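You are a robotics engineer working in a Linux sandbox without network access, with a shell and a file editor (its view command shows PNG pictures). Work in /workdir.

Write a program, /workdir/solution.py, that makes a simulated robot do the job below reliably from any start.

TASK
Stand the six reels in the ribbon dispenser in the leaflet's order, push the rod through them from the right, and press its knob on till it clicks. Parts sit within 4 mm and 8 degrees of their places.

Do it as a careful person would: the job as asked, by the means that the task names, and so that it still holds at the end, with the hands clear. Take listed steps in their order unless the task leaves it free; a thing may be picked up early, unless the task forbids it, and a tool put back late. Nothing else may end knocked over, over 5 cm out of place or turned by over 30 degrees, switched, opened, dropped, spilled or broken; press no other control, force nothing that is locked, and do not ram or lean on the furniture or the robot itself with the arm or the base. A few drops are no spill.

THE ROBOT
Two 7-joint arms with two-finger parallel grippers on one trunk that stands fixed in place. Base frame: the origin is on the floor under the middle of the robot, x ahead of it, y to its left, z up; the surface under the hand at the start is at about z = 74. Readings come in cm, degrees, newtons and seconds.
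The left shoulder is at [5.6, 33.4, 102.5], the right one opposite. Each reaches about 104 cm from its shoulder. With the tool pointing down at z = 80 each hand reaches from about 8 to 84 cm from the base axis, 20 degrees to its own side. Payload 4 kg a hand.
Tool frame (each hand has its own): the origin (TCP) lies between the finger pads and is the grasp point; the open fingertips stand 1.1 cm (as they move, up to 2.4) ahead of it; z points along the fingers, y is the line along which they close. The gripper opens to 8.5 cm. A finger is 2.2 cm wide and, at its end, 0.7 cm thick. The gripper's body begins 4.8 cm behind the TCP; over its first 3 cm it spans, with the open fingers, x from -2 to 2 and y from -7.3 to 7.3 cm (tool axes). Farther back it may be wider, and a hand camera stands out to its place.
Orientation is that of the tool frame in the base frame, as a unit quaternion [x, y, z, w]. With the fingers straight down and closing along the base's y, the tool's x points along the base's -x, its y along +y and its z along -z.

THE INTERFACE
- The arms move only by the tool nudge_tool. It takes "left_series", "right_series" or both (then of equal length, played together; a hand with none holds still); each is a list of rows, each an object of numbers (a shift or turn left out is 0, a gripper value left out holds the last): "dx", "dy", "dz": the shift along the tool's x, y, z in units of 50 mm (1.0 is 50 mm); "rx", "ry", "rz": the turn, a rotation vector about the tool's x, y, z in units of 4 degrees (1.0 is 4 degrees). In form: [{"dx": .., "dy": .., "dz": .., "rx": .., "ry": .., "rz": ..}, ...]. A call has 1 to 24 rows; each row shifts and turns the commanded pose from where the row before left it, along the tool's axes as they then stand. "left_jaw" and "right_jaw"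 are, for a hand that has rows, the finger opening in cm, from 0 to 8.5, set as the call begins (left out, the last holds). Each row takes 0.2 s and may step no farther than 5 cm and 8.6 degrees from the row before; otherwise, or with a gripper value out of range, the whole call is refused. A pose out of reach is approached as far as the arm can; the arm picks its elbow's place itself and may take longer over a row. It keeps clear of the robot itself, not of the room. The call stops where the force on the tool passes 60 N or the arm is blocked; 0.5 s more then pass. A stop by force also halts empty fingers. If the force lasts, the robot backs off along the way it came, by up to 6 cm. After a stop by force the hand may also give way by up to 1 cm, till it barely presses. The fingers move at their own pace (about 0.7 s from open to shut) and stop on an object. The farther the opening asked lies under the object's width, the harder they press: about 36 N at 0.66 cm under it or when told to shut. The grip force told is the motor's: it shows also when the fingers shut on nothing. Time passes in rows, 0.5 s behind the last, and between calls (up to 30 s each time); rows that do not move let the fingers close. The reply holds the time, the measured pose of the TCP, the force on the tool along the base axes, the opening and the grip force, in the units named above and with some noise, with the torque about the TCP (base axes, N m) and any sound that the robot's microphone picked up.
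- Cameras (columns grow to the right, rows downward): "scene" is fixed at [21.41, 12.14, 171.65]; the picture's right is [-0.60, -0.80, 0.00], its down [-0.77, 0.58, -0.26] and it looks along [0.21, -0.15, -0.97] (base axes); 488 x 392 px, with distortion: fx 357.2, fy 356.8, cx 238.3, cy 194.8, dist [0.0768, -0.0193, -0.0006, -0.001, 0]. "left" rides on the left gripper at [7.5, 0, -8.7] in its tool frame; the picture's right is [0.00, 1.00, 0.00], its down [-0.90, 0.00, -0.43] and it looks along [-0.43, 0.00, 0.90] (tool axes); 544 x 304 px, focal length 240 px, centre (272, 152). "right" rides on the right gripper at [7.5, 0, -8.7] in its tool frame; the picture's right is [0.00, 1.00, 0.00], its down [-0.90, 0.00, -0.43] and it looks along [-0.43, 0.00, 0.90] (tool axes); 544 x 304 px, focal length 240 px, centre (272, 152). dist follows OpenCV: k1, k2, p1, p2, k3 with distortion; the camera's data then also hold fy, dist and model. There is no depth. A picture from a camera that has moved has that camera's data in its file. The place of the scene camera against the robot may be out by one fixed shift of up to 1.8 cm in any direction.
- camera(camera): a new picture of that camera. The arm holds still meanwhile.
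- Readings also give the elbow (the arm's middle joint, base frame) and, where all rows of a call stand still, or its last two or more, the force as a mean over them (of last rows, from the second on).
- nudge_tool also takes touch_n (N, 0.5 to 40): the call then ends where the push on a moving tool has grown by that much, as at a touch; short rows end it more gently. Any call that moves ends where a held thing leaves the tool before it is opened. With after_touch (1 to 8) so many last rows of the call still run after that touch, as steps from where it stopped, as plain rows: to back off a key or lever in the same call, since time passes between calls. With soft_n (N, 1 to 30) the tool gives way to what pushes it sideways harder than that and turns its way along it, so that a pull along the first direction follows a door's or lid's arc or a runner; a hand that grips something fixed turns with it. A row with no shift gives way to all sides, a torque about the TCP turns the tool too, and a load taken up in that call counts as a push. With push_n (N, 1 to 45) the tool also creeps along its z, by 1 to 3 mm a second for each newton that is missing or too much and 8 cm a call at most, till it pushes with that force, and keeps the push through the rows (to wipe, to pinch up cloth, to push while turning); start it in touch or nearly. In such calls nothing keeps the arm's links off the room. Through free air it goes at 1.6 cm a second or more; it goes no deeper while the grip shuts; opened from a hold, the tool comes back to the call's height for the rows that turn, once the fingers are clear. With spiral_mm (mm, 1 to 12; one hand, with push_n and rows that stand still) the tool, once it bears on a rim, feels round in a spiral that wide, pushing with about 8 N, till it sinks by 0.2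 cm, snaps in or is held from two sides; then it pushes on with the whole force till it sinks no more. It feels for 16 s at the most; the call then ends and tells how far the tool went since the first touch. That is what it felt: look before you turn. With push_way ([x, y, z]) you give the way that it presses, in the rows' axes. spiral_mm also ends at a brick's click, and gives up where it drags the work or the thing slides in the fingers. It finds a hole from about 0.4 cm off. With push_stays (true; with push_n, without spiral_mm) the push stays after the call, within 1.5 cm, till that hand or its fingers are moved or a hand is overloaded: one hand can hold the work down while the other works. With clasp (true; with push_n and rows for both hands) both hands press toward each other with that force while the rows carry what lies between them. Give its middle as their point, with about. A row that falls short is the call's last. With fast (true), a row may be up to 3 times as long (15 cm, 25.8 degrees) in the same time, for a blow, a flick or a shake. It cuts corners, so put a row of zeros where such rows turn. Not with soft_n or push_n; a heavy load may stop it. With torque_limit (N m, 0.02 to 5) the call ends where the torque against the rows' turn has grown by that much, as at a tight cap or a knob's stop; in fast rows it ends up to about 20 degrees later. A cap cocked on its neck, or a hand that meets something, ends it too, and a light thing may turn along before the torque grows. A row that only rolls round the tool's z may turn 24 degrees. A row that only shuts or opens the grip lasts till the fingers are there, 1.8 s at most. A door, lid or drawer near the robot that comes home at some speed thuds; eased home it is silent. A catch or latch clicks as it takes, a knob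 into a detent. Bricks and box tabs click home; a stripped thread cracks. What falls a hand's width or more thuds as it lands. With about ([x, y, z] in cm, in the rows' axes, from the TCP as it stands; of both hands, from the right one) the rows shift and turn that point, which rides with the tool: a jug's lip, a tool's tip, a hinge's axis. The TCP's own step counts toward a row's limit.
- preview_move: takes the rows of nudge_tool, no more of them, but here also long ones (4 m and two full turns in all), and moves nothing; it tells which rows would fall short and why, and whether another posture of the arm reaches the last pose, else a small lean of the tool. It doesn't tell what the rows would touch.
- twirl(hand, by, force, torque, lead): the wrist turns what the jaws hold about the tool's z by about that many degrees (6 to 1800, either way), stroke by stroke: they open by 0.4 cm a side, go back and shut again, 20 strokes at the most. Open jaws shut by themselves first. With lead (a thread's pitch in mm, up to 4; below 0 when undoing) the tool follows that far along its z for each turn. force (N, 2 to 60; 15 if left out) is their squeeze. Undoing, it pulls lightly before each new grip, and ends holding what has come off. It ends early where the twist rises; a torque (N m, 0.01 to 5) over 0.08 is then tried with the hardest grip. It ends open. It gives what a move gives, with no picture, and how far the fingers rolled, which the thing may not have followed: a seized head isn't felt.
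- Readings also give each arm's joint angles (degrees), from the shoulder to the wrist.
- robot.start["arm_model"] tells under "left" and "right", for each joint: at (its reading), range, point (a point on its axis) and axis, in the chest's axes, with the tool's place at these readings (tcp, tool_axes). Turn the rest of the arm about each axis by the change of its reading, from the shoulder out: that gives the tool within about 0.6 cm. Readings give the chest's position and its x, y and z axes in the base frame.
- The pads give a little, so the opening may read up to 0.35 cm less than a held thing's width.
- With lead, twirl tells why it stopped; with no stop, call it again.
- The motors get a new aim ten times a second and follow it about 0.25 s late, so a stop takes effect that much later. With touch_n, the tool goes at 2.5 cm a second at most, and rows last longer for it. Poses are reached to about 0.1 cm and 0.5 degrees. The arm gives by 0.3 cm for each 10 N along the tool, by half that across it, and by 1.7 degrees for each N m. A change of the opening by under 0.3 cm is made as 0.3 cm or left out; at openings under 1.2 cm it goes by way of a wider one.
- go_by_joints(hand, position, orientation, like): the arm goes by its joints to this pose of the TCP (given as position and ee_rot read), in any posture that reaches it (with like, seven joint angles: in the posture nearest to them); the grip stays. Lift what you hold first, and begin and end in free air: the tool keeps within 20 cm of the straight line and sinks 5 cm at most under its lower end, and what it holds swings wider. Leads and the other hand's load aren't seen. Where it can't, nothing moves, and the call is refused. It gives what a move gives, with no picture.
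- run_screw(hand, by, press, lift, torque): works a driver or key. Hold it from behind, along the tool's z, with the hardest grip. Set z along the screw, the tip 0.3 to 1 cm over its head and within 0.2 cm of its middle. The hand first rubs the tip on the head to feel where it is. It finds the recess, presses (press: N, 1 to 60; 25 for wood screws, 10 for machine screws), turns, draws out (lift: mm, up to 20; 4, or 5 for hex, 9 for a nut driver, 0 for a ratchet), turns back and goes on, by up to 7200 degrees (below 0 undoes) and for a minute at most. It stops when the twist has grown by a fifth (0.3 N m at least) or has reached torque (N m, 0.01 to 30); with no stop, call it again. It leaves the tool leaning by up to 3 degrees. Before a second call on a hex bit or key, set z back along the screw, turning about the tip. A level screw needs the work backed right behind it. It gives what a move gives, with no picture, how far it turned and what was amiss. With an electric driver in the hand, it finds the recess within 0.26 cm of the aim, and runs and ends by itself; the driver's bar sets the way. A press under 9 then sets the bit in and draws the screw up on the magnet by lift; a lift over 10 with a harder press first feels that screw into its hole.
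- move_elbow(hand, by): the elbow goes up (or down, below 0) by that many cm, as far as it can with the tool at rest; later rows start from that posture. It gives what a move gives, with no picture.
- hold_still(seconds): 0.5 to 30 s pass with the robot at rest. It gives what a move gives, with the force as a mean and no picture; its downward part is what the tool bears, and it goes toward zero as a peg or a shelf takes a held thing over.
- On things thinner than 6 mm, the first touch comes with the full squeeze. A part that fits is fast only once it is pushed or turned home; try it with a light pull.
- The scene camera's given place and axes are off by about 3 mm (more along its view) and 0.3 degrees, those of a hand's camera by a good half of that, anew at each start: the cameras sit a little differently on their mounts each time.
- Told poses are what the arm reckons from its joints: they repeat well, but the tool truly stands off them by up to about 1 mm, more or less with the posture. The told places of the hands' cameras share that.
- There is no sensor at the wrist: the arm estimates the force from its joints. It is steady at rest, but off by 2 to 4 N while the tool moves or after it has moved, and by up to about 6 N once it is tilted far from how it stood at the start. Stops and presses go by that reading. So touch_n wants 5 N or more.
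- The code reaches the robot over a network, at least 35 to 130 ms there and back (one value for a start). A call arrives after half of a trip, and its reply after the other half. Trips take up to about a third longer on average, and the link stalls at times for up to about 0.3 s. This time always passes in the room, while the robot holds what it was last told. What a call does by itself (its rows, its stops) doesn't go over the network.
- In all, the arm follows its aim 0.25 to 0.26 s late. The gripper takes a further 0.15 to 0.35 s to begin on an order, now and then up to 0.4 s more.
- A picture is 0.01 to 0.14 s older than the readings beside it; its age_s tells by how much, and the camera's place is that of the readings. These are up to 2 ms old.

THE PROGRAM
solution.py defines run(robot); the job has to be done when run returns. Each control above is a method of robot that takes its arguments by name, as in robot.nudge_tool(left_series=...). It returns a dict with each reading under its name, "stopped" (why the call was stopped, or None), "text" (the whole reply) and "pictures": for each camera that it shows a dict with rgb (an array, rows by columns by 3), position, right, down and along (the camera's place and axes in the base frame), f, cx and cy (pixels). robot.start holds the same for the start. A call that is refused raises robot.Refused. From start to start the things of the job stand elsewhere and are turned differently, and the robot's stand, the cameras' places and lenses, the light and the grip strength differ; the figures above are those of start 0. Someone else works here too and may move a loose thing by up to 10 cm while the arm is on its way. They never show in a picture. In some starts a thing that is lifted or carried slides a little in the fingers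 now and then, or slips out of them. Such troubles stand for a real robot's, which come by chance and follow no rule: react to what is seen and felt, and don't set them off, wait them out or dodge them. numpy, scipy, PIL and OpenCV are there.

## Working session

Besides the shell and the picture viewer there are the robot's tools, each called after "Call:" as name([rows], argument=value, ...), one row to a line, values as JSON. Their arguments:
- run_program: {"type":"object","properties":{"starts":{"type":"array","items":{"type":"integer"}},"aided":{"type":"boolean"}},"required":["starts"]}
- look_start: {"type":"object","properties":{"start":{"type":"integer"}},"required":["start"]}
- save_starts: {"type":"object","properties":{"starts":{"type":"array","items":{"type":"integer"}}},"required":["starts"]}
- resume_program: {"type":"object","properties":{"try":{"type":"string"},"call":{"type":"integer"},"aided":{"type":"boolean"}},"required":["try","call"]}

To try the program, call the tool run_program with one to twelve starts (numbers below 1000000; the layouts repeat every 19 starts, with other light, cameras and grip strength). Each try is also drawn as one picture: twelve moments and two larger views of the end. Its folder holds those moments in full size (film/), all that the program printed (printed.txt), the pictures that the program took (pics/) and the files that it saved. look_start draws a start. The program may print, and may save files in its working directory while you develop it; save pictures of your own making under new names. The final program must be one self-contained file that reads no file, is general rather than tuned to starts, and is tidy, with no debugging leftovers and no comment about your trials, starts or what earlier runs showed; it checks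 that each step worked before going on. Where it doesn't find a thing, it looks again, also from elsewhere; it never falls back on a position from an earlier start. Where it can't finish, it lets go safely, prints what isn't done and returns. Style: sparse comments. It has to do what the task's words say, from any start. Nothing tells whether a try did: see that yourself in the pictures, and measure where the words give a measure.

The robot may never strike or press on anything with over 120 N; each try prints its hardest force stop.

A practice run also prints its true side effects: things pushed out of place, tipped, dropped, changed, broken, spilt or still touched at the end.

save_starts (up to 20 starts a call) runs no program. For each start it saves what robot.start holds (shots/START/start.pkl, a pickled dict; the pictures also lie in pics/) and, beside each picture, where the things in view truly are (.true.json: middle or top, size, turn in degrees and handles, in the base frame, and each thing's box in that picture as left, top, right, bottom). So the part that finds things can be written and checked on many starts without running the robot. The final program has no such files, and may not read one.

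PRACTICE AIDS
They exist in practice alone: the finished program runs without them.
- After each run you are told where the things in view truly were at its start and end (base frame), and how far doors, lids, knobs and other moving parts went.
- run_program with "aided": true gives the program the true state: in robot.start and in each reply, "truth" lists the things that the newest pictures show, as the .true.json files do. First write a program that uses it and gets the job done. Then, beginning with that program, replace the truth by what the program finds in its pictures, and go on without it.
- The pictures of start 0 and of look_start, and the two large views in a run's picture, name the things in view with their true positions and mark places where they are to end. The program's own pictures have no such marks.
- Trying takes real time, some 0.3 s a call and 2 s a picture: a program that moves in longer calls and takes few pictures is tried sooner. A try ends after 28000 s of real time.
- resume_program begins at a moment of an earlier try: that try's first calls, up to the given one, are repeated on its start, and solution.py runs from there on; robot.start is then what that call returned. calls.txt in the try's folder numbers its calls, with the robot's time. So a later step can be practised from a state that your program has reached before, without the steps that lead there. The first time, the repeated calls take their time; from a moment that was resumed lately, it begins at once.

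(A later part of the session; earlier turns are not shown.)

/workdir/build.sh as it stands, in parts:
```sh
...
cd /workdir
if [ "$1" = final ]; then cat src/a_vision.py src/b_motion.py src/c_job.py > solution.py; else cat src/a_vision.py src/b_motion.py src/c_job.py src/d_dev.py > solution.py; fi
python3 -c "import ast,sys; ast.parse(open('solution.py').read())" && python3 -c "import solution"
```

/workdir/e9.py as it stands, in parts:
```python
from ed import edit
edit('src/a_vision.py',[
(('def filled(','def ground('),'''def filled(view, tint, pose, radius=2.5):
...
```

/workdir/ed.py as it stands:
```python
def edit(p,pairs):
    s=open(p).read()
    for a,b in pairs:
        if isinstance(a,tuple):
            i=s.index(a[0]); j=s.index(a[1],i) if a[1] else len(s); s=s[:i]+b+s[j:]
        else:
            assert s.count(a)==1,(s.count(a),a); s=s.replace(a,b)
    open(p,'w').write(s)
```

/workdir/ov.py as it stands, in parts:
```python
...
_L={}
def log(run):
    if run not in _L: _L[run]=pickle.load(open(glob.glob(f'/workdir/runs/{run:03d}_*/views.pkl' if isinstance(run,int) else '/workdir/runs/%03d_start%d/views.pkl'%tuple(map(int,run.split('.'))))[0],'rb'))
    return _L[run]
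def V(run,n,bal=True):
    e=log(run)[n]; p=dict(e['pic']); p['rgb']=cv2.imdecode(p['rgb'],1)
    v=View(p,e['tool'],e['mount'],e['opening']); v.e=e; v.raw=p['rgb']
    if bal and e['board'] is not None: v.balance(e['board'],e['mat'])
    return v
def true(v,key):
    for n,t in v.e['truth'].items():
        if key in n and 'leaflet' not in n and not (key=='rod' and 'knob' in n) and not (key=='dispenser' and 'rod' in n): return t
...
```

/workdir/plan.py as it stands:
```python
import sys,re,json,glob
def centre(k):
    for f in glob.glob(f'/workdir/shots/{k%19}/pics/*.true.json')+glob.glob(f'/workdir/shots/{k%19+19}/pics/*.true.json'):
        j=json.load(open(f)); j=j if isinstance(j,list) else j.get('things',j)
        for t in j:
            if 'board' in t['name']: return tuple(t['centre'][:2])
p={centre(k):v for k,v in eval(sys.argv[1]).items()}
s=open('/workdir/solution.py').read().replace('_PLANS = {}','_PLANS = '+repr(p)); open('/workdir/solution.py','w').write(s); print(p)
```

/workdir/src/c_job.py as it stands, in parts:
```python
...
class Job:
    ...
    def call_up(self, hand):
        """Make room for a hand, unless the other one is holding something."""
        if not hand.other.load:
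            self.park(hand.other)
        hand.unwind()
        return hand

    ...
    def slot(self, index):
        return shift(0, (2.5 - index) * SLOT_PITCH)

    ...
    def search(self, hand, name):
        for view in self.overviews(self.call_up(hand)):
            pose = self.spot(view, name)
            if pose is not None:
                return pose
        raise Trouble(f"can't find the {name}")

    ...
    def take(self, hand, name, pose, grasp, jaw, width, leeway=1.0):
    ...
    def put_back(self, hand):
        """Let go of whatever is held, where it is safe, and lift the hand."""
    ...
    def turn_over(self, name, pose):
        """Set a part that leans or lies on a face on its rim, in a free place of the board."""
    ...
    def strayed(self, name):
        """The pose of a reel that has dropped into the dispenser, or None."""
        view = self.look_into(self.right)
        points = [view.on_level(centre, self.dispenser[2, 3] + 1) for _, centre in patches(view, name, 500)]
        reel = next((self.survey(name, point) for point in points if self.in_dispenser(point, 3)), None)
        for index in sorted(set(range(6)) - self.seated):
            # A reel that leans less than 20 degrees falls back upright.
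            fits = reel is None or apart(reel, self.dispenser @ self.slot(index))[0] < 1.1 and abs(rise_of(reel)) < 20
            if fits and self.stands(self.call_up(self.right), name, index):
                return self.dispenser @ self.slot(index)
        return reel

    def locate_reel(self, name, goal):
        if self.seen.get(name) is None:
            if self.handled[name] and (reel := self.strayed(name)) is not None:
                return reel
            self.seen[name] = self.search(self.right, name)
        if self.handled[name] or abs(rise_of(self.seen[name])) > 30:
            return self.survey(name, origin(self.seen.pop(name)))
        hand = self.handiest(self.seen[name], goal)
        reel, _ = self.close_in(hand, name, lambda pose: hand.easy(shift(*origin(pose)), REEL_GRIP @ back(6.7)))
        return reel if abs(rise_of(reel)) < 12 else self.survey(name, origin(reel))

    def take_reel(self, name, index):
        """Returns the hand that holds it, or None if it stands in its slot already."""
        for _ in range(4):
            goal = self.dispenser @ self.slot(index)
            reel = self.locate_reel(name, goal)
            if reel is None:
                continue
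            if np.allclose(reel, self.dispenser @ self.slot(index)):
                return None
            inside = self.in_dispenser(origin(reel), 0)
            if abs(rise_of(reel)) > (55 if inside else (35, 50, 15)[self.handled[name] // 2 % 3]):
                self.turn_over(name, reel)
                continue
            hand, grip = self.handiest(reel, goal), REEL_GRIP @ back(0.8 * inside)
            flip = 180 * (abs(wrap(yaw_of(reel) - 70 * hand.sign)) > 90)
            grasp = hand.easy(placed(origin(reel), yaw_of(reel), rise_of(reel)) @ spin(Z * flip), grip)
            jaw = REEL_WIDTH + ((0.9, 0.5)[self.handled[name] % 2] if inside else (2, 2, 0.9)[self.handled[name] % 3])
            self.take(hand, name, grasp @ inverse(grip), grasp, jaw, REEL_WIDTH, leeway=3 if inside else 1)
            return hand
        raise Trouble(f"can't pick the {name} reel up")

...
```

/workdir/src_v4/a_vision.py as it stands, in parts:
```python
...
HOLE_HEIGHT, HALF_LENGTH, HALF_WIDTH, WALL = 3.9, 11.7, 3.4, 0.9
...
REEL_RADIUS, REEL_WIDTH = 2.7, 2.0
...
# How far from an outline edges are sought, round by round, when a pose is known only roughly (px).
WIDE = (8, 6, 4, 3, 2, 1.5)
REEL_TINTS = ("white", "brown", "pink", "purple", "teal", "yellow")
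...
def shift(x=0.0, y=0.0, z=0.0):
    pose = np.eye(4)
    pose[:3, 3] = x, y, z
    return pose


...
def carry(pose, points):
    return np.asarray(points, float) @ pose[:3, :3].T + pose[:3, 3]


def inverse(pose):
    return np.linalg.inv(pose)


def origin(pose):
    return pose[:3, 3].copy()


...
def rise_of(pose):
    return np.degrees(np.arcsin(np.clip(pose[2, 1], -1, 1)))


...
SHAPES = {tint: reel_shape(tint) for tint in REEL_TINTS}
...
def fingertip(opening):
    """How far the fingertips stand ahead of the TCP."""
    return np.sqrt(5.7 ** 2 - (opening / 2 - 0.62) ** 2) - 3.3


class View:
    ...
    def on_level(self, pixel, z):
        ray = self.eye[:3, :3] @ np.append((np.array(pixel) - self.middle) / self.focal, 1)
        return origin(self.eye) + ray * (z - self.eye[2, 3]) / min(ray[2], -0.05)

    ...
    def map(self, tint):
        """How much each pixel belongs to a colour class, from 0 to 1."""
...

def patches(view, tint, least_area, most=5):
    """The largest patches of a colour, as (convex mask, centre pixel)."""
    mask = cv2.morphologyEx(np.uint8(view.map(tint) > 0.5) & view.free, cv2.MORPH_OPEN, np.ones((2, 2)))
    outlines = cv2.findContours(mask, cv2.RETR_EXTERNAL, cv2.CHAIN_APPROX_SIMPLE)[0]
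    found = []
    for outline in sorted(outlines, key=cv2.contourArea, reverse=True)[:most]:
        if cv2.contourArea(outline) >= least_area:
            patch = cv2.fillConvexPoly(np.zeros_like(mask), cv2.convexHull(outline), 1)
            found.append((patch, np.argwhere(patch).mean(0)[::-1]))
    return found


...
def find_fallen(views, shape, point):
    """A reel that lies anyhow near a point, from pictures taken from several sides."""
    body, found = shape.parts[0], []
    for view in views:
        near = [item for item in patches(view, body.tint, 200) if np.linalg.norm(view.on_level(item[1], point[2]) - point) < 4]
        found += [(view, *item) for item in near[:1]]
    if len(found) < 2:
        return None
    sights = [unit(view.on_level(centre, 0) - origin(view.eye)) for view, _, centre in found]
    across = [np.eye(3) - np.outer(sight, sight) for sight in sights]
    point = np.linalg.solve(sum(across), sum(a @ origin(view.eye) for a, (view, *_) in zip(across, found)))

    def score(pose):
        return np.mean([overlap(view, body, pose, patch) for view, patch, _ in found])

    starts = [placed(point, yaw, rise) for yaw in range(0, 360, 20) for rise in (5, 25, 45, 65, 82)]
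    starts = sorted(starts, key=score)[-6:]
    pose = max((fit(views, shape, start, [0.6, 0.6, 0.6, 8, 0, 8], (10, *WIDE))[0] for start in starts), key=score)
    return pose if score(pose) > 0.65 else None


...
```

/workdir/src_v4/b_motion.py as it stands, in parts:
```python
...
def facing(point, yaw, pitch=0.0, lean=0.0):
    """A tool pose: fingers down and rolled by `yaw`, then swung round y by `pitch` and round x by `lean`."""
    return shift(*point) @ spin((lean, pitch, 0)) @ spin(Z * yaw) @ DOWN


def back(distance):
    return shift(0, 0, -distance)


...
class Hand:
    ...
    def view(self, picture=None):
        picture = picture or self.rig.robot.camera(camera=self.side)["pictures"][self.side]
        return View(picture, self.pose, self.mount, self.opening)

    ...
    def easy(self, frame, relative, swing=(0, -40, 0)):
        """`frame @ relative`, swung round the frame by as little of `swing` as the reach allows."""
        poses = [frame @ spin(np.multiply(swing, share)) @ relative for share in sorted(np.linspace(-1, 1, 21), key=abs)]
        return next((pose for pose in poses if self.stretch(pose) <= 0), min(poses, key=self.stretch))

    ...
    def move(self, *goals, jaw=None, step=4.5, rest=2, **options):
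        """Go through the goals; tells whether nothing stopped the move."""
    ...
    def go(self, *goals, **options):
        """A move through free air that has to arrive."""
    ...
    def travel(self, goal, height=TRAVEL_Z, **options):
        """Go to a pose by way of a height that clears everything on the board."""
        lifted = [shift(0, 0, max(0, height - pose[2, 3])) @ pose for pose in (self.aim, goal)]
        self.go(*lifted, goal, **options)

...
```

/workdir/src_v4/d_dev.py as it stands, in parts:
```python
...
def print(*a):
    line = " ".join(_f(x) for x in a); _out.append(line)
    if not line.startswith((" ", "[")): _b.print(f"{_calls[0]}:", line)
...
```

View /workdir/pics/m1.png

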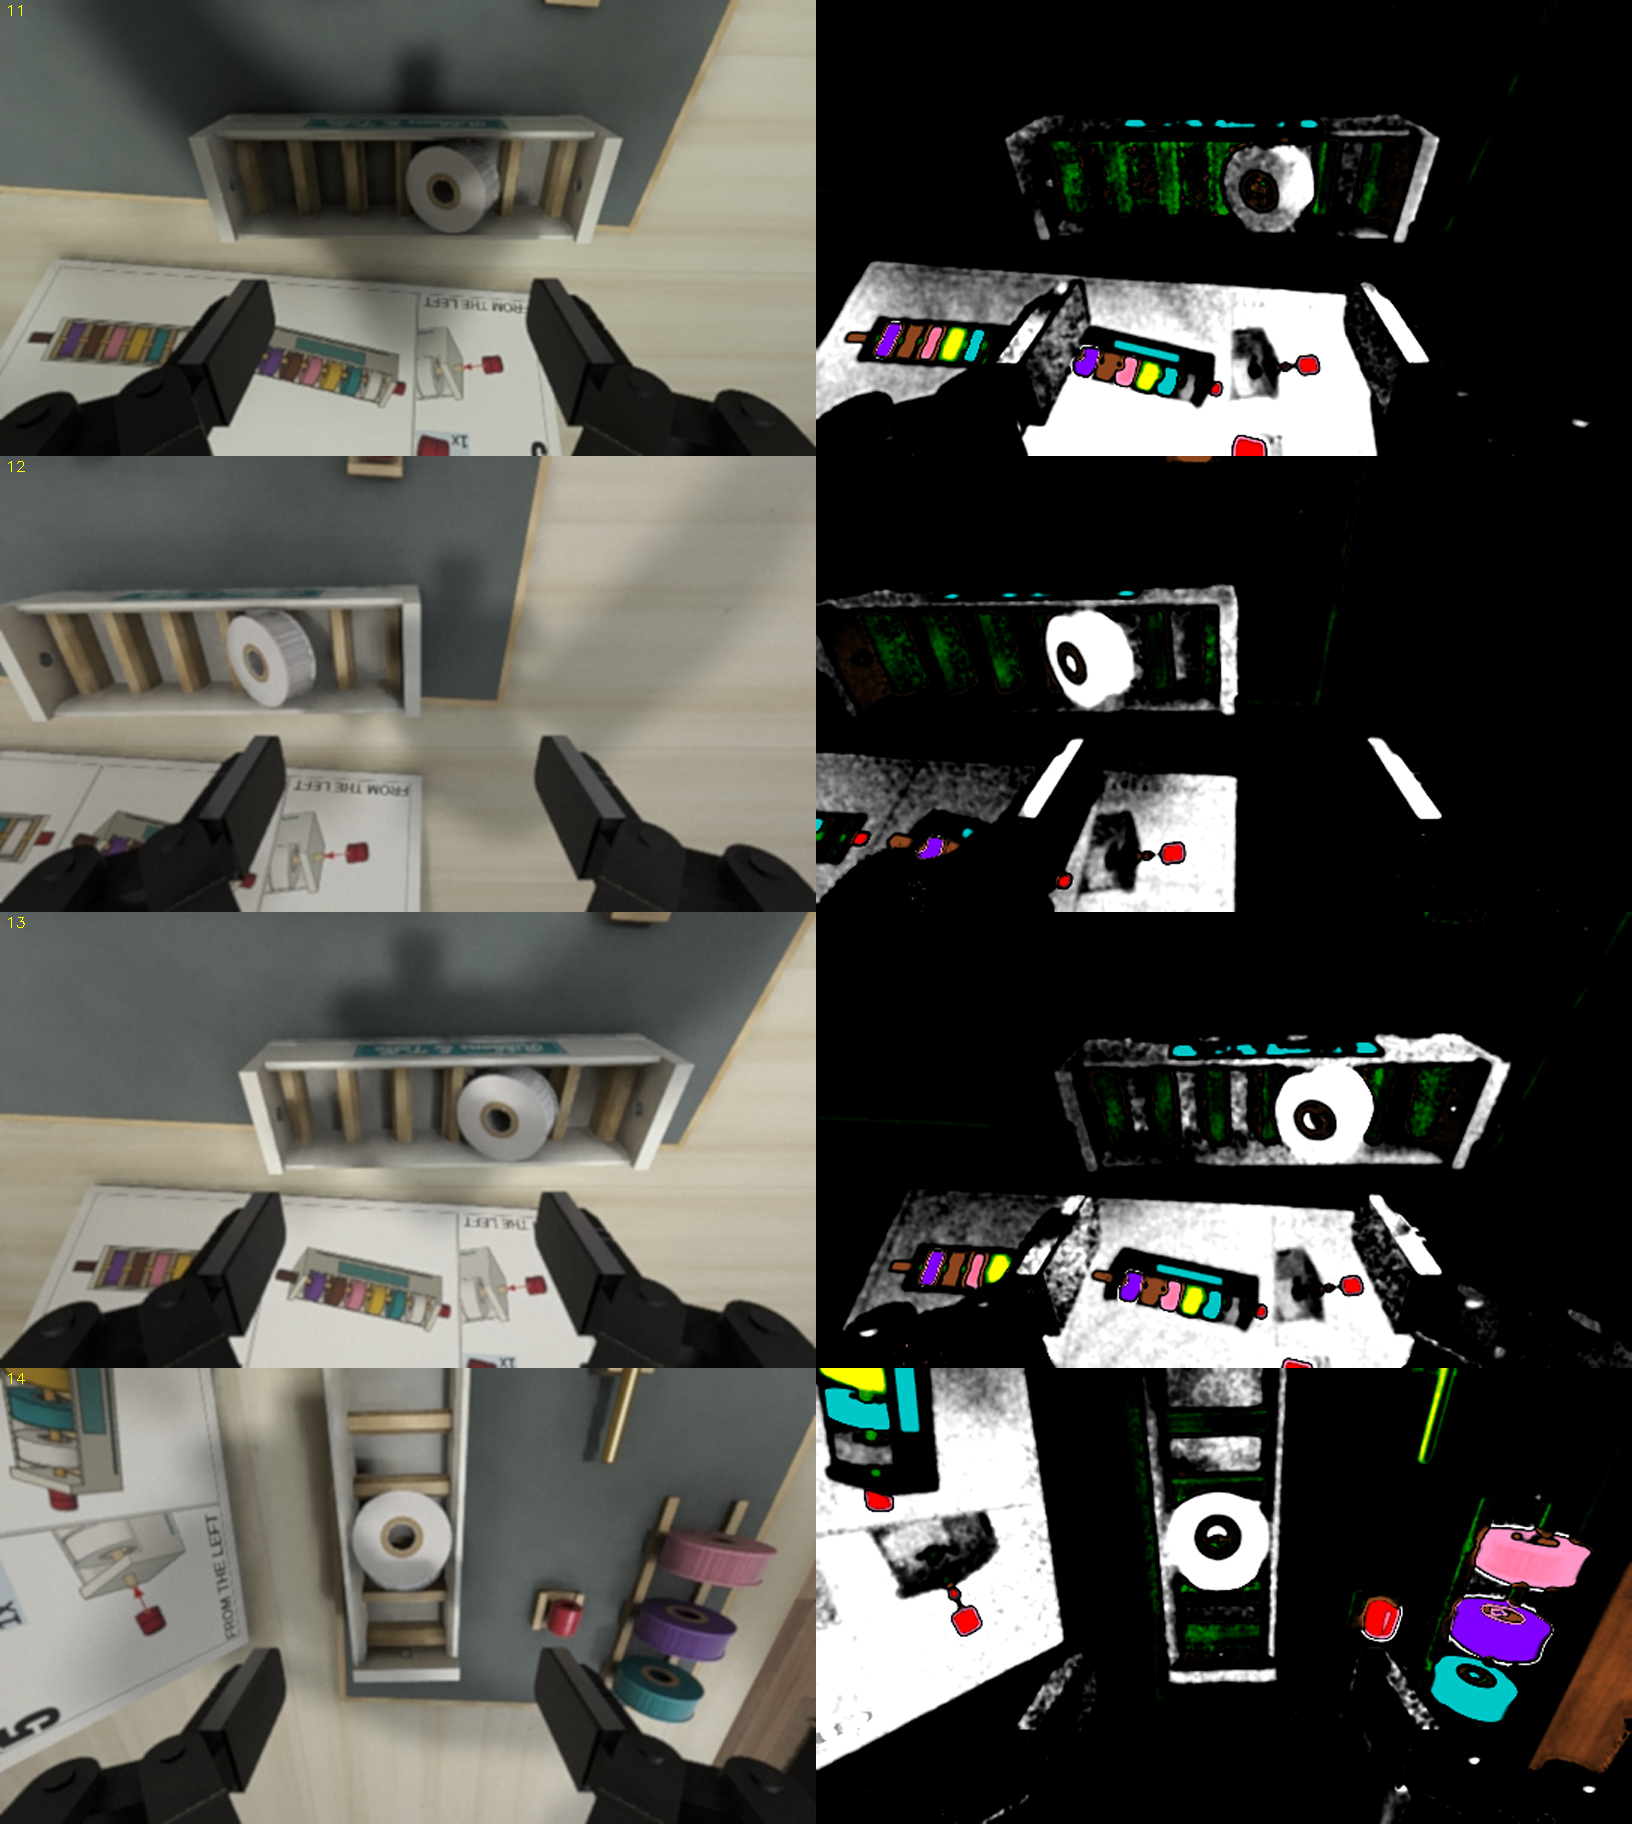

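```bash
cd /workdir && cat > e13.py <<'EOF'
from ed import edit
edit('src/a_vision.py', [
('''def patches(view, tint, least_area, most=5):
    """The largest patches of a colour, as (convex mask, centre pixel)."""
    mask = cv2.morphologyEx(np.uint8(view.map(tint) > 0.5) & view.free, cv2.MORPH_OPEN, np.ones((2, 2)))
''','''def patches(view, tint, least_area, most=5, thinnest=2):
    """The largest patches of a colour, as (convex mask, centre pixel)."""
    brush = np.ones((2, 2)) if thinnest == 2 else cv2.getStructuringElement(cv2.MORPH_ELLIPSE, (thinnest, thinnest))
    mask = cv2.morphologyEx(np.uint8(view.map(tint) > 0.5) & view.free, cv2.MORPH_OPEN, brush)
'''),
('''patches(view, body.tint, 200)''','''patches(view, body.tint, 200, thinnest=THIN)'''),
('''WIDE = (8,''','''THIN = 11
WIDE = (8,'''),
])
EOF
python3 e13.py && cat > t26.py <<'EOF'
import ov, glob, re
from ov import *
import collections
# all survey triples in the logs
res=[]
for f in sorted(glob.glob('runs/0[2-3]*/log.txt')):
    run=re.search(r'runs/(\d+)_start(\d+)',f); run=f'{int(run[1])}.{run[2]}'
    txt=open(f).read()
    names=re.findall(r'survey (\w+) ',txt)
    if not names: continue
    try: L=log(run)
    except Exception as e: continue
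    # triple: consecutive views of the same side with the tool ~10.5 above and y offsets 14 apart
    k=0;n=0;done=0
    while n<len(L)-2 and k<len(names):
        a,b,c=L[n:n+3]
        d=origin(a['tool'])-origin(b['tool'])
        if a['side']==b['side']==c['side'] and abs(d[1]-14)<0.3 and abs(d[0])<6:
            name=names[k];k+=1
            if done<3:
                done+=1
                vs=[V(run,n+i) for i in range(3)]
                t=true(vs[2],name+' ')
                if t:
                    out=[]
                    for thin in (2,7,11):
                        ov.THIN=thin
                        p=find_fallen(vs,SHAPES[name],np.array(t['centre'])+(0.3,0.3,0.5))
                        out.append('None' if p is None else f"{np.linalg.norm(origin(p)-t['centre']):.2f}/{abs(rise_of(p))-abs(90-t['tilt']):+.0f}")
                    print(run,n,name,t['centre'][2],t['tilt'],out,flush=True)
            n+=3
        else: n+=1
    ov._L.clear()
EOF
timeout 560 python3 t26.py
```

```text
27.6 28 purple 79.1 80 ['0.06/+1', '0.07/+1', '0.07/+1']
28.15 11 white 77.3 90 ['0.16/+0', '0.16/+0', '0.16/+0']
28.15 19 teal 76.1 168 ['0.12/-4', '0.13/-4', '0.12/-4']
28.3 23 white 76.6 90 ['None', 'None', 'None']
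28.3 29 white 76.6 90 ['None', 'None', 'None']
28.3 35 white 76.6 90 ['None', 'None', 'None']
28.9 21 yellow 78.4 11 ['None', '0.14/+0', '0.12/+0']
28.9 24 yellow 77.3 90 ['0.09/+2', '0.09/+2', '0.10/+2']
28.9 35 brown 75.6 0 ['0.11/-6', '0.09/-16', '0.09/-16']
29.12 13 teal 76.3 161 ['0.16/+1', '0.17/+1', '0.16/-0']
29.12 16 teal 77.3 90 ['0.06/+1', '0.06/+1', '0.06/+1']
29.15 14 teal 77.8 95 ['0.20/+1', '0.20/+1', '0.20/+1']
30.42 11 white 77.3 90 ['0.25/+2', '0.22/+2', '0.24/+2']
30.45 17 yellow 77.3 90 ['0.10/+0', '0.10/+0', '0.10/+0']
30.48 20 pink 77.2 90 ['0.07/+1', '0.07/+1', '0.07/+1']
32.14 18 white 79.2 112 ['0.65/-22', '0.65/-21', '0.65/-22']
32.14 30 white 79.2 112 ['1.21/+17', '0.65/-13', '1.00/-12']
32.14 42 white 79.2 112 ['None', '0.98/-13', '1.54/+4']
32.18 20 teal 79.2 112 ['0.07/-2', '0.08/-2', '0.08/-2']
32.18 36 brown 77.3 90 ['0.08/+1', '0.08/+1', '0.08/+1']
32.18 45 purple 75.6 0 ['0.06/-3', '0.06/-3', '0.06/-2']
33.0 18 white 79.5 126 ['None', '0.88/-34', '0.88/-34']
33.0 36 white 79.5 126 ['None', '1.82/-10', 'None']
33.0 54 white 79.5 126 ['None', '1.84/-11', 'None']
33.14 19 teal 78.7 173 ['0.10/+0', '0.11/+0', '0.11/+0']
33.14 22 teal 77.3 90 ['0.07/+1', '0.08/+1', '0.07/+1']
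33.14 36 yellow 79.1 117 ['0.10/+3', '0.12/-0', '0.11/-1']
34.11 21 pink 78.5 90 ['0.28/+9', '0.43/+14', '0.49/+16']
34.14 18 yellow 78.7 26 ['0.19/+4', '0.17/+3', '0.20/+3']
34.14 24 yellow 78.7 25 ['0.18/+4', '0.20/+5', '0.18/+4']
34.14 30 yellow 78.7 26 ['0.25/+5', '0.25/+5', '0.26/+5']
34.16 18 pink 77.3 90 ['0.20/+0', '0.20/+0', '0.20/+0']
34.16 31 purple 79.5 57 ['0.05/+0', '0.05/+0', '0.05/+0']
34.16 37 purple 79.5 57 ['0.06/+0', '0.06/+0', '0.06/+0']
34.3 19 yellow 78.5 90 ['0.16/+1', '0.15/+1', '0.16/+1']
34.7 13 white 78.4 90 ['0.90/+17', '0.93/+17', '0.80/+15']
34.7 19 white 78.4 90 ['0.73/+12', '0.81/+16', '0.88/+15']
34.7 25 white 78.4 90 ['0.80/+14', '0.79/+14', '0.88/+14']
34.9 12 white 78.5 90 ['None', '0.58/+10', '0.61/+12']
35.11 21 pink 78.4 90 ['0.39/+13', '0.58/+19', '0.64/+19']
35.14 18 yellow 78.7 34 ['0.22/+5', '0.22/+5', '0.22/+5']
35.14 24 yellow 78.7 30 ['0.06/+2', '0.06/+2', '0.06/+2']
35.14 30 yellow 78.7 30 ['0.10/+3', '0.08/+3', '0.08/+3']
35.16 28 purple 78.5 90 ['0.22/+3', '0.20/+4', '0.21/+4']
35.2 25 brown 78.7 32 ['0.17/+3', '0.20/+2', '0.19/+2']
35.2 31 brown 78.7 30 ['0.13/+3', '0.14/+2', '0.14/+2']
35.2 37 brown 78.7 5 ['0.10/-6', '0.21/-12', '0.11/-5']
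35.3 16 teal 78.7 19 ['0.10/+1', '0.10/+2', '0.10/+2']
35.3 22 teal 78.7 20 ['0.06/-9', '0.10/+2', '0.11/+2']
35.3 28 teal 78.7 21 ['0.09/-8', '0.06/+1', '0.06/+1']
35.4 27 purple 76.7 90 ['0.05/+0', '0.05/+0', '0.05/+0']
35.7 13 white 78.5 90 ['0.76/+15', '0.77/+16', '0.77/+16']
35.9 12 white 78.7 34 ['None', '0.17/+2', '0.16/+2']
35.9 20 white 78.7 7 ['None', '0.12/-24', '0.23/-7']
35.9 33 white 78.7 7 ['None', 'None', 'None']
```

```bash
cd /workdir && cat > e14.py <<'EOF'
from ed import edit
edit('src/a_vision.py', [
('''    brush = np.ones((2, 2)) if thinnest == 2 else cv2.getStructuringElement(cv2.MORPH_ELLIPSE, (thinnest, thinnest))
    mask = cv2.morphologyEx(np.uint8(view.map(tint) > 0.5) & view.free, cv2.MORPH_OPEN, brush)
''','''    mask = cv2.morphologyEx(np.uint8(view.map(tint) > 0.5) & view.free, cv2.MORPH_OPEN, np.ones((thinnest, thinnest)))
'''),
('''        near = [item for item in patches(view, body.tint, 200, thinnest=THIN) if np.linalg.norm(view.on_level(item[1], point[2]) - point) < 4]
        found += [(view, *item) for item in near[:1]]
''','''        found += [(view, patch, centre) for patch, centre in patches(view, body.tint, 200, thinnest=7)
                  if np.linalg.norm(view.on_level(centre, point[2]) - point) < 4][:1]
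'''),
('THIN = 11\n',''),
])
edit('src/c_job.py', [
('patches(view, name, 500)','patches(view, name, 500, thinnest=7)'),
('''    def locate_reel(self, name, goal):''','''    def lift_out(self, name, reel):
        """Lay a reel that lies across the dispenser's slots on the board."""
        hand, width = self.right, 2 * REEL_RADIUS + 0.25
        x, y, _ = carry(inverse(self.dispenser), origin(reel))
        relative = facing((0, 0, -0.8), 0) @ back(fingertip(width))
        grasp = hand.easy(self.dispenser @ shift(x, y), relative)
        self.take(hand, name, reel, grasp, width + 0.5 + 0.3 * (self.handled[name] % 2), width, leeway=3)
        hand.taken_at = hand.easy(self.board @ shift(-9, -2, 1.7), relative)
        self.put_back(hand)
        self.seen[name] = self.board @ shift(-9, -2, 1)

    def locate_reel(self, name, goal):'''),
('''            if abs(rise_of(reel)) > (55 if inside else (35, 50, 15)[self.handled[name] // 2 % 3]):
                self.turn_over(name, reel)
''','''            if abs(rise_of(reel)) > (50 if inside else (35, 50, 15)[self.handled[name] // 2 % 3]):
                (self.lift_out if inside else self.turn_over)(name, reel)
'''),
])
EOF
python3 e14.py && ./build.sh && python3 plan.py "{14:[('yellow',2,1,(0,1.2,0))], 3:[('teal',2,1,(1.5,0.8,0))], 9:[('white',2,1,(0,-1.7,0))], 2:[('brown',2,1,(0,2.5,0))], 7:[('pink',2,1,(0,-1.3,0))], 11:[('purple',2,1,(0,1.5,0))]}"
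```

```text
{(47.0, -14.7): [('yellow', 2, 1, (0, 1.2, 0))], (36.7, -9.6): [('teal', 2, 1, (1.5, 0.8, 0))], (52.8, -16.2): [('white', 2, 1, (0, -1.7, 0))], (44.1, -12.4): [('brown', 2, 1, (0, 2.5, 0))], (65.8, -17.3): [('pink', 2, 1, (0, -1.3, 0))], (37.5, -16.1): [('purple', 2, 1, (0, 1.5, 0))]}
```

Call:
run_program(starts=[14,3,9,2,7,11], aided=true)

```text
start 14: the program ran to its end; ended at 519 s after 282 calls; force stops 0; side effects: none; picture: runs/036_start14/film.png
truly, at the start (base frame, cm): ribbon dispenser middle [56.0, -11.2, 77.3], turned -90.0 degrees; white tulle reel middle [37.7, -34.5, 77.3], turned 0.0 degrees; teal tulle reel middle [37.6, 10.3, 77.3], turned 0.0 degrees; yellow satin reel middle [37.8, -39.7, 77.3], turned 0.0 degrees; pink lace reel middle [37.6, -0.1, 77.3], turned 0.0 degrees; brown velvet reel middle [37.7, -29.3, 77.3], turned 0.0 degrees; purple satin reel middle [37.6, 5.1, 77.3], turned 0.0 degrees; dispenser rod middle [45.5, -19.1, 76.6], turned -180.0 degrees; rod knob middle [45.3, 5.4, 76.2], turned 160.0 degrees; reel project board middle [47.0, -14.7, 75.3], turned -90.0 degrees; dispenser leaflet middle [79.1, -8.7, 87.3], turned -95.0 degrees
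truly, at the end (base frame, cm): ribbon dispenser middle [56.0, -10.4, 77.3], turned -90.0 degrees; white tulle reel middle [55.9, -2.0, 78.4], turned 0.0 degrees; teal tulle reel middle [56.1, -5.3, 78.4], turned 2.0 degrees; yellow satin reel middle [56.0, -8.8, 78.5], turned 0.0 degrees; pink lace reel middle [56.2, -12.1, 78.4], turned 0.0 degrees; brown velvet reel middle [55.9, -15.6, 78.4], turned -180.0 degrees; purple satin reel middle [56.2, -18.9, 78.4], turned 0.0 degrees; dispenser rod middle [56.0, -11.6, 78.4], turned -180.0 degrees; rod knob middle [55.9, 2.4, 78.4], turned -180.0 degrees
48: DROP yellow [55.94 -8.16 84.52] yaw 0.3 rise 0.1
50: Setback: the yellow has slipped out of the right hand.
69: Setback: missed the yellow.
281: Done.
GOOD knob-rod 14.0 cpu 18 views 69 END snapped

start 3: the program ran to its end; ended at 265 s after 133 calls; force stops 0; side effects: none; picture: runs/036_start3/film.png
truly, at the start (base frame, cm): ribbon dispenser middle [46.7, -5.3, 77.3], turned 75.0 degrees; white tulle reel middle [27.0, -29.3, 77.3], turned -1.0 degrees; teal tulle reel middle [27.7, 15.5, 77.3], turned -1.0 degrees; yellow satin reel middle [27.0, -34.5, 77.3], turned -1.0 degrees; pink lace reel middle [27.5, 5.1, 77.3], turned -1.0 degrees; brown velvet reel middle [27.1, -24.1, 77.3], turned -1.0 degrees; purple satin reel middle [27.6, 10.3, 77.3], turned -1.0 degrees; dispenser rod middle [35.0, -14.0, 76.6], turned 179.0 degrees; rod knob middle [35.3, 10.5, 76.2], turned 159.0 degrees; reel project board middle [36.7, -9.6, 75.3], turned -91.0 degrees; dispenser leaflet middle [67.8, -19.9, 87.3], turned -93.0 degrees
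truly, at the end (base frame, cm): ribbon dispenser middle [46.8, -5.4, 77.3], turned -91.0 degrees; white tulle reel middle [46.9, 3.1, 78.4], turned 179.0 degrees; teal tulle reel middle [47.0, -1.5, 78.7], turned -151.0 degrees; yellow satin reel middle [27.0, -34.5, 77.3], turned -1.0 degrees; pink lace reel middle [27.5, 5.1, 77.3], turned -1.0 degrees; brown velvet reel middle [27.1, -24.1, 77.3], turned -1.0 degrees; purple satin reel middle [27.6, 10.3, 77.3], turned -1.0 degrees; dispenser rod middle [35.0, -14.0, 76.6], turned 179.0 degrees; rod knob middle [35.3, 10.5, 76.2], turned 159.0 degrees
46: DROP teal [48.52  0.38 84.45] yaw -1.4 rise -0.1
48: Setback: the teal has slipped out of the right hand.
67: Setback: the fingers met something beside the teal.
86: Setback: the fingers met something beside the teal.
107: Setback: the fingers met something beside the teal.
126: Setback: the fingers met something beside the teal.
132: Not done: the reel for slot 2, the reel for slot 3, the reel for slot 4, the reel for slot 5, the reel for slot 6, the rod, the knob.
BAD knob-rod 24.51 cpu 18 views 37 END NOT DONE

start 9: the program ran to its end; ended at 496 s after 258 calls; force stops 0; side effects: none; picture: runs/036_start9/film.png
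truly, at the start (base frame, cm): ribbon dispenser middle [63.7, -5.4, 77.3], turned -89.0 degrees; white tulle reel middle [42.4, -35.5, 77.3], turned -3.0 degrees; teal tulle reel middle [44.8, 9.3, 77.3], turned -3.0 degrees; yellow satin reel middle [42.2, -40.7, 77.3], turned -3.0 degrees; pink lace reel middle [44.2, -1.1, 77.3], turned -3.0 degrees; brown velvet reel middle [42.7, -30.3, 77.3], turned -3.0 degrees; purple satin reel middle [44.5, 4.1, 77.3], turned -3.0 degrees; dispenser rod middle [51.0, -20.5, 76.6], turned 177.0 degrees; rod knob middle [52.2, 3.9, 76.2], turned 157.0 degrees; reel project board middle [52.8, -16.2, 75.3], turned -93.0 degrees
truly, at the end (base frame, cm): ribbon dispenser middle [63.7, -5.5, 77.3], turned -89.0 degrees; white tulle reel middle [63.5, 3.1, 78.5], turned 1.0 degrees; teal tulle reel middle [63.8, -0.3, 78.4], turned 1.0 degrees; yellow satin reel middle [63.8, -3.8, 78.5], turned 1.0 degrees; pink lace reel middle [63.9, -7.1, 78.4], turned 1.0 degrees; brown velvet reel middle [63.8, -10.6, 78.5], turned -178.0 degrees; purple satin reel middle [64.1, -14.0, 78.5], turned 1.0 degrees; dispenser rod middle [63.8, -6.7, 78.4], turned -179.0 degrees; rod knob middle [63.5, 7.3, 78.4], turned -179.0 degrees
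22: DROP white [63.56  1.36 84.35] yaw 1.1 rise -0.3
24: Setback: the white has slipped out of the right hand.
61: Setback: the fingers met something beside the white.
257: Done.
GOOD knob-rod 14.0 cpu 26 views 61 END snapped

start 2: the program ran to its end; ended at 365 s after 200 calls; force stops 0; side effects: none; picture: runs/036_start2/film.png
truly, at the start (base frame, cm): ribbon dispenser middle [49.3, -11.3, 77.3], turned 90.0 degrees; white tulle reel middle [34.3, -32.0, 77.3], turned -1.0 degrees; teal tulle reel middle [35.2, 12.8, 77.3], turned -1.0 degrees; yellow satin reel middle [34.3, -37.2, 77.3], turned -1.0 degrees; pink lace reel middle [35.0, 2.4, 77.3], turned -1.0 degrees; brown velvet reel middle [34.4, -26.8, 77.3], turned -1.0 degrees; purple satin reel middle [35.1, 7.6, 77.3], turned -1.0 degrees; dispenser rod middle [42.4, -16.7, 76.6], turned 179.0 degrees; rod knob middle [42.8, 7.7, 76.2], turned 159.0 degrees; dispenser leaflet middle [72.8, -13.1, 87.3], turned -90.0 degrees; reel project board middle [44.1, -12.4, 75.3], turned -91.0 degrees
truly, at the end (base frame, cm): ribbon dispenser middle [50.8, -11.3, 77.3], turned -92.0 degrees; white tulle reel middle [50.9, -2.8, 78.5], turned 178.0 degrees; teal tulle reel middle [50.8, -6.1, 78.5], turned 178.0 degrees; yellow satin reel middle [50.7, -9.7, 78.5], turned 179.0 degrees; pink lace reel middle [50.9, -13.0, 78.5], turned -2.0 degrees; brown velvet reel middle [50.5, -16.5, 78.4], turned 178.0 degrees; purple satin reel middle [50.5, -19.8, 78.5], turned 178.0 degrees; dispenser rod middle [50.8, -12.5, 78.4], turned 179.0 degrees; rod knob middle [51.1, 1.6, 78.4], turned 179.0 degrees
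85: DROP brown [ 50.69 -13.83  84.56] yaw -1.5 rise 0.0
87: Setback: the brown has slipped out of the right hand.
199: Done.
GOOD knob-rod 14.1 cpu 13 views 50 END snapped

start 7: the program ran to its end; ended at 410 s after 241 calls; force stops 0; side effects: none; picture: runs/036_start7/film.png
truly, at the start (base frame, cm): ribbon dispenser middle [75.5, -11.7, 77.3], turned -99.0 degrees; white tulle reel middle [56.6, -37.2, 77.3], turned 1.0 degrees; teal tulle reel middle [56.2, 7.6, 77.3], turned 1.0 degrees; yellow satin reel middle [56.7, -42.4, 77.3], turned 1.0 degrees; pink lace reel middle [56.3, -2.8, 77.3], turned 1.0 degrees; brown velvet reel middle [56.6, -32.0, 77.3], turned 1.0 degrees; purple satin reel middle [56.3, 2.4, 77.3], turned 1.0 degrees; dispenser rod middle [64.3, -21.7, 76.6], turned -179.0 degrees; rod knob middle [64.0, 2.7, 76.2], turned 160.0 degrees; reel project board middle [65.8, -17.3, 75.3], turned -89.0 degrees
truly, at the end (base frame, cm): ribbon dispenser middle [72.5, -14.1, 77.3], turned -89.0 degrees; white tulle reel middle [72.3, -5.6, 78.4], turned -180.0 degrees; teal tulle reel middle [72.3, -9.0, 78.5], turned -179.0 degrees; yellow satin reel middle [72.3, -12.5, 78.5], turned -179.0 degrees; pink lace reel middle [72.4, -15.9, 78.5], turned -180.0 degrees; brown velvet reel middle [72.4, -19.3, 78.5], turned -179.0 degrees; purple satin reel middle [72.7, -22.7, 78.4], turned 1.0 degrees; dispenser rod middle [72.6, -15.2, 78.4], turned -179.0 degrees; rod knob middle [72.4, -1.2, 78.4], turned -180.0 degrees
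70: DROP pink [ 72.61 -17.21  84.46] yaw 0.5 rise 0.4
72: Setback: the pink has slipped out of the right hand.
89: Setback: the fingers met something beside the pink.
108: Setback: the fingers met something beside the pink.
240: Done.
GOOD knob-rod 14.0 cpu 20 views 65 END snapped

start 11: the program ran to its end; ended at 312 s after 180 calls; force stops 0; side effects: none; picture: runs/036_start11/film.png
truly, at the start (base frame, cm): ribbon dispenser middle [46.5, -12.5, 77.3], turned -89.0 degrees; white tulle reel middle [28.3, -36.0, 77.3], turned 1.0 degrees; teal tulle reel middle [27.9, 8.8, 77.3], turned 1.0 degrees; yellow satin reel middle [28.4, -41.2, 77.3], turned 1.0 degrees; pink lace reel middle [28.0, -1.6, 77.3], turned 1.0 degrees; brown velvet reel middle [28.3, -30.8, 77.3], turned 1.0 degrees; purple satin reel middle [27.9, 3.6, 77.3], turned 1.0 degrees; dispenser rod middle [36.0, -20.5, 76.6], turned -179.0 degrees; rod knob middle [35.6, 3.9, 76.2], turned 160.0 degrees; reel project board middle [37.5, -16.1, 75.3], turned -89.0 degrees; dispenser leaflet middle [66.9, -16.3, 87.3], turned -98.0 degrees
truly, at the end (base frame, cm): ribbon dispenser middle [46.4, -12.6, 77.3], turned -89.0 degrees; white tulle reel middle [46.2, -4.1, 78.4], turned -179.0 degrees; teal tulle reel middle [46.3, -7.6, 78.5], turned -179.0 degrees; yellow satin reel middle [46.3, -11.0, 78.5], turned -179.0 degrees; pink lace reel middle [46.6, -14.3, 78.4], turned 1.0 degrees; brown velvet reel middle [46.4, -17.7, 78.4], turned -178.0 degrees; purple satin reel middle [46.7, -21.1, 78.4], turned 1.0 degrees; dispenser rod middle [46.4, -13.7, 78.4], turned -179.0 degrees; rod knob middle [46.2, 0.3, 78.4], turned -179.0 degrees
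87: DROP purple [ 46.56 -19.51  84.43] yaw 0.7 rise -0.1
179: Done.
GOOD knob-rod 14.0 cpu 15 views 45 END snapped
```

```bash
cd /workdir && cp -r src src_v5 && cat > e15.py <<'EOF'
from ed import edit
edit('src/c_job.py', [
('''        relative = facing((0, 0, -0.8), 0) @ back(fingertip(width))
''','''        faces = [self.slot(index)[1, 3] + s * REEL_WIDTH / 2 for index in self.seated for s in (1, -1)]
        room = min((y - face for face in (*faces, HALF_LENGTH - WALL, WALL - HALF_LENGTH)), key=abs)
        if abs(room) < width / 2 + 1.2:
            # No finger fits beside it: draw it away with the shut fingertips.
            touch = hand.easy(self.dispenser @ shift(x, y), facing((0, 0, 0.6), 0) @ back(fingertip(0)))
            self.call_up(hand).travel(touch @ back(3), jaw=0)
            hand.move(touch, step=0.3, touch_n=5)
            hand.move(shift(*self.dispenser[:3, 1] * 1.4 * np.sign(room)) @ hand.aim, step=0.3)
            hand.go(hand.aim @ back(4))
            return
        relative = facing((0, 0, -0.8), 0) @ back(fingertip(width))
'''),
])
EOF
python3 e15.py && ./build.sh && python3 plan.py "{3:[('teal',2,1,(1.5,0.8,0))], 7:[('pink',2,1,(0,-1.3,0))], 0:[('white',2,1,(0,-1.2,0))], 2:[('brown',2,1,(0,-1.5,0))], 14:[('yellow',2,1,(0,-1.4,0))]}"
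```

```text
{(36.7, -9.6): [('teal', 2, 1, (1.5, 0.8, 0))], (65.8, -17.3): [('pink', 2, 1, (0, -1.3, 0))], (46.4, -9.0): [('white', 2, 1, (0, -1.2, 0))], (44.1, -12.4): [('brown', 2, 1, (0, -1.5, 0))], (47.0, -14.7): [('yellow', 2, 1, (0, -1.4, 0))]}
```

Call:
run_program(starts=[3,7,2,14], aided=true)

```text
start 3: the program ran to its end; ended at 423 s after 223 calls; force stops 0; side effects: none; picture: runs/037_start3/film.png
truly, at the start (base frame, cm): ribbon dispenser middle [46.7, -5.3, 77.3], turned 75.0 degrees; white tulle reel middle [27.0, -29.3, 77.3], turned -1.0 degrees; teal tulle reel middle [27.7, 15.5, 77.3], turned -1.0 degrees; yellow satin reel middle [27.0, -34.5, 77.3], turned -1.0 degrees; pink lace reel middle [27.5, 5.1, 77.3], turned -1.0 degrees; brown velvet reel middle [27.1, -24.1, 77.3], turned -1.0 degrees; purple satin reel middle [27.6, 10.3, 77.3], turned -1.0 degrees; dispenser rod middle [35.0, -14.0, 76.6], turned 179.0 degrees; rod knob middle [35.3, 10.5, 76.2], turned 159.0 degrees; reel project board middle [36.7, -9.6, 75.3], turned -91.0 degrees; dispenser leaflet middle [67.8, -19.9, 87.3], turned -93.0 degrees
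truly, at the end (base frame, cm): ribbon dispenser middle [46.8, -5.5, 77.3], turned -91.0 degrees; white tulle reel middle [46.9, 3.0, 78.5], turned 179.0 degrees; teal tulle reel middle [47.0, -0.5, 78.5], turned 179.0 degrees; yellow satin reel middle [46.7, -3.9, 78.5], turned 179.0 degrees; pink lace reel middle [46.9, -7.1, 78.5], turned -1.0 degrees; brown velvet reel middle [46.6, -10.7, 78.5], turned 179.0 degrees; purple satin reel middle [46.6, -14.1, 78.5], turned 179.0 degrees; dispenser rod middle [46.8, -6.6, 78.4], turned 179.0 degrees; rod knob middle [47.0, 7.4, 78.4], turned 179.0 degrees
46: DROP teal [48.37  0.48 84.43] yaw -1.3 rise -0.1
48: Setback: the teal has slipped out of the right hand.
71: Setback: the fingers met something beside the teal.
222: Done.
GOOD knob-rod 14.0 cpu 14 views 57 END snapped

start 7: the program ran to its end; ended at 410 s after 243 calls; force stops 0; side effects: none; picture: runs/037_start7/film.png
truly, at the start (base frame, cm): ribbon dispenser middle [75.5, -11.7, 77.3], turned -99.0 degrees; white tulle reel middle [56.6, -37.2, 77.3], turned 1.0 degrees; teal tulle reel middle [56.2, 7.6, 77.3], turned 1.0 degrees; yellow satin reel middle [56.7, -42.4, 77.3], turned 1.0 degrees; pink lace reel middle [56.3, -2.8, 77.3], turned 1.0 degrees; brown velvet reel middle [56.6, -32.0, 77.3], turned 1.0 degrees; purple satin reel middle [56.3, 2.4, 77.3], turned 1.0 degrees; dispenser rod middle [64.3, -21.7, 76.6], turned -179.0 degrees; rod knob middle [64.0, 2.7, 76.2], turned 160.0 degrees; reel project board middle [65.8, -17.3, 75.3], turned -89.0 degrees
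truly, at the end (base frame, cm): ribbon dispenser middle [72.2, -14.4, 77.3], turned -90.0 degrees; white tulle reel middle [72.0, -5.8, 78.4], turned -180.0 degrees; teal tulle reel middle [72.1, -9.3, 78.5], turned -180.0 degrees; yellow satin reel middle [72.1, -12.7, 78.5], turned -180.0 degrees; pink lace reel middle [72.2, -16.1, 78.5], turned -180.0 degrees; brown velvet reel middle [72.1, -19.4, 78.4], turned -180.0 degrees; purple satin reel middle [72.4, -22.9, 78.4], turned 0.0 degrees; dispenser rod middle [72.2, -15.5, 78.4], turned -180.0 degrees; rod knob middle [72.1, -1.5, 78.4], turned -180.0 degrees
70: DROP pink [ 72.38 -17.16  84.4 ] yaw 0.6 rise 0.1
72: Setback: the pink has slipped out of the right hand.
89: Setback: the fingers met something beside the pink.
108: Setback: the fingers met something beside the pink.
242: Done.
GOOD knob-rod 14.0 cpu 18 views 63 END snapped

start 2: the program ran to its end; ended at 397 s after 225 calls; force stops 0; side effects: none; picture: runs/037_start2/film.png
truly, at the start (base frame, cm): ribbon dispenser middle [49.3, -11.3, 77.3], turned 90.0 degrees; white tulle reel middle [34.3, -32.0, 77.3], turned -1.0 degrees; teal tulle reel middle [35.2, 12.8, 77.3], turned -1.0 degrees; yellow satin reel middle [34.3, -37.2, 77.3], turned -1.0 degrees; pink lace reel middle [35.0, 2.4, 77.3], turned -1.0 degrees; brown velvet reel middle [34.4, -26.8, 77.3], turned -1.0 degrees; purple satin reel middle [35.1, 7.6, 77.3], turned -1.0 degrees; dispenser rod middle [42.4, -16.7, 76.6], turned 179.0 degrees; rod knob middle [42.8, 7.7, 76.2], turned 159.0 degrees; dispenser leaflet middle [72.8, -13.1, 87.3], turned -90.0 degrees; reel project board middle [44.1, -12.4, 75.3], turned -91.0 degrees
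truly, at the end (base frame, cm): ribbon dispenser middle [50.7, -11.5, 77.3], turned -90.0 degrees; white tulle reel middle [50.8, -3.0, 78.5], turned 0.0 degrees; teal tulle reel middle [50.8, -6.5, 78.5], turned 0.0 degrees; yellow satin reel middle [50.7, -9.8, 78.5], turned -1.0 degrees; pink lace reel middle [50.8, -13.2, 78.5], turned 0.0 degrees; brown velvet reel middle [50.5, -16.7, 78.4], turned 0.0 degrees; purple satin reel middle [50.7, -20.0, 78.5], turned 0.0 degrees; dispenser rod middle [50.6, -12.6, 78.4], turned 179.0 degrees; rod knob middle [50.8, 1.4, 78.4], turned 179.0 degrees
85: DROP brown [ 50.63 -17.88  84.54] yaw -0.9 rise -0.1
87: Setback: the brown has slipped out of the right hand.
106: Setback: the fingers met something beside the brown.
224: Done.
GOOD knob-rod 14.0 cpu 15 views 57 END snapped

start 14: the program ran to its end; ended at 367 s after 212 calls; force stops 0; side effects: none; picture: runs/037_start14/film.png
truly, at the start (base frame, cm): ribbon dispenser middle [56.0, -11.2, 77.3], turned -90.0 degrees; white tulle reel middle [37.7, -34.5, 77.3], turned 0.0 degrees; teal tulle reel middle [37.6, 10.3, 77.3], turned 0.0 degrees; yellow satin reel middle [37.8, -39.7, 77.3], turned 0.0 degrees; pink lace reel middle [37.6, -0.1, 77.3], turned 0.0 degrees; brown velvet reel middle [37.7, -29.3, 77.3], turned 0.0 degrees; purple satin reel middle [37.6, 5.1, 77.3], turned 0.0 degrees; dispenser rod middle [45.5, -19.1, 76.6], turned -180.0 degrees; rod knob middle [45.3, 5.4, 76.2], turned 160.0 degrees; reel project board middle [47.0, -14.7, 75.3], turned -90.0 degrees; dispenser leaflet middle [79.1, -8.7, 87.3], turned -95.0 degrees
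truly, at the end (base frame, cm): ribbon dispenser middle [56.1, -11.2, 77.3], turned -89.0 degrees; white tulle reel middle [56.2, -2.6, 78.4], turned 1.0 degrees; teal tulle reel middle [56.2, -6.0, 78.5], turned 1.0 degrees; yellow satin reel middle [56.1, -9.5, 78.5], turned 1.0 degrees; pink lace reel middle [56.3, -12.9, 78.5], turned 1.0 degrees; brown velvet reel middle [56.1, -16.3, 78.5], turned -179.0 degrees; purple satin reel middle [56.4, -19.6, 78.5], turned 1.0 degrees; dispenser rod middle [56.1, -12.4, 78.4], turned -180.0 degrees; rod knob middle [56.0, 1.6, 78.4], turned -180.0 degrees
48: DROP yellow [ 56.07 -10.75  84.5 ] yaw 0.1 rise -0.0
50: Setback: the yellow has slipped out of the right hand.
211: Done.
GOOD knob-rod 14.0 cpu 12 views 50 END snapped
```

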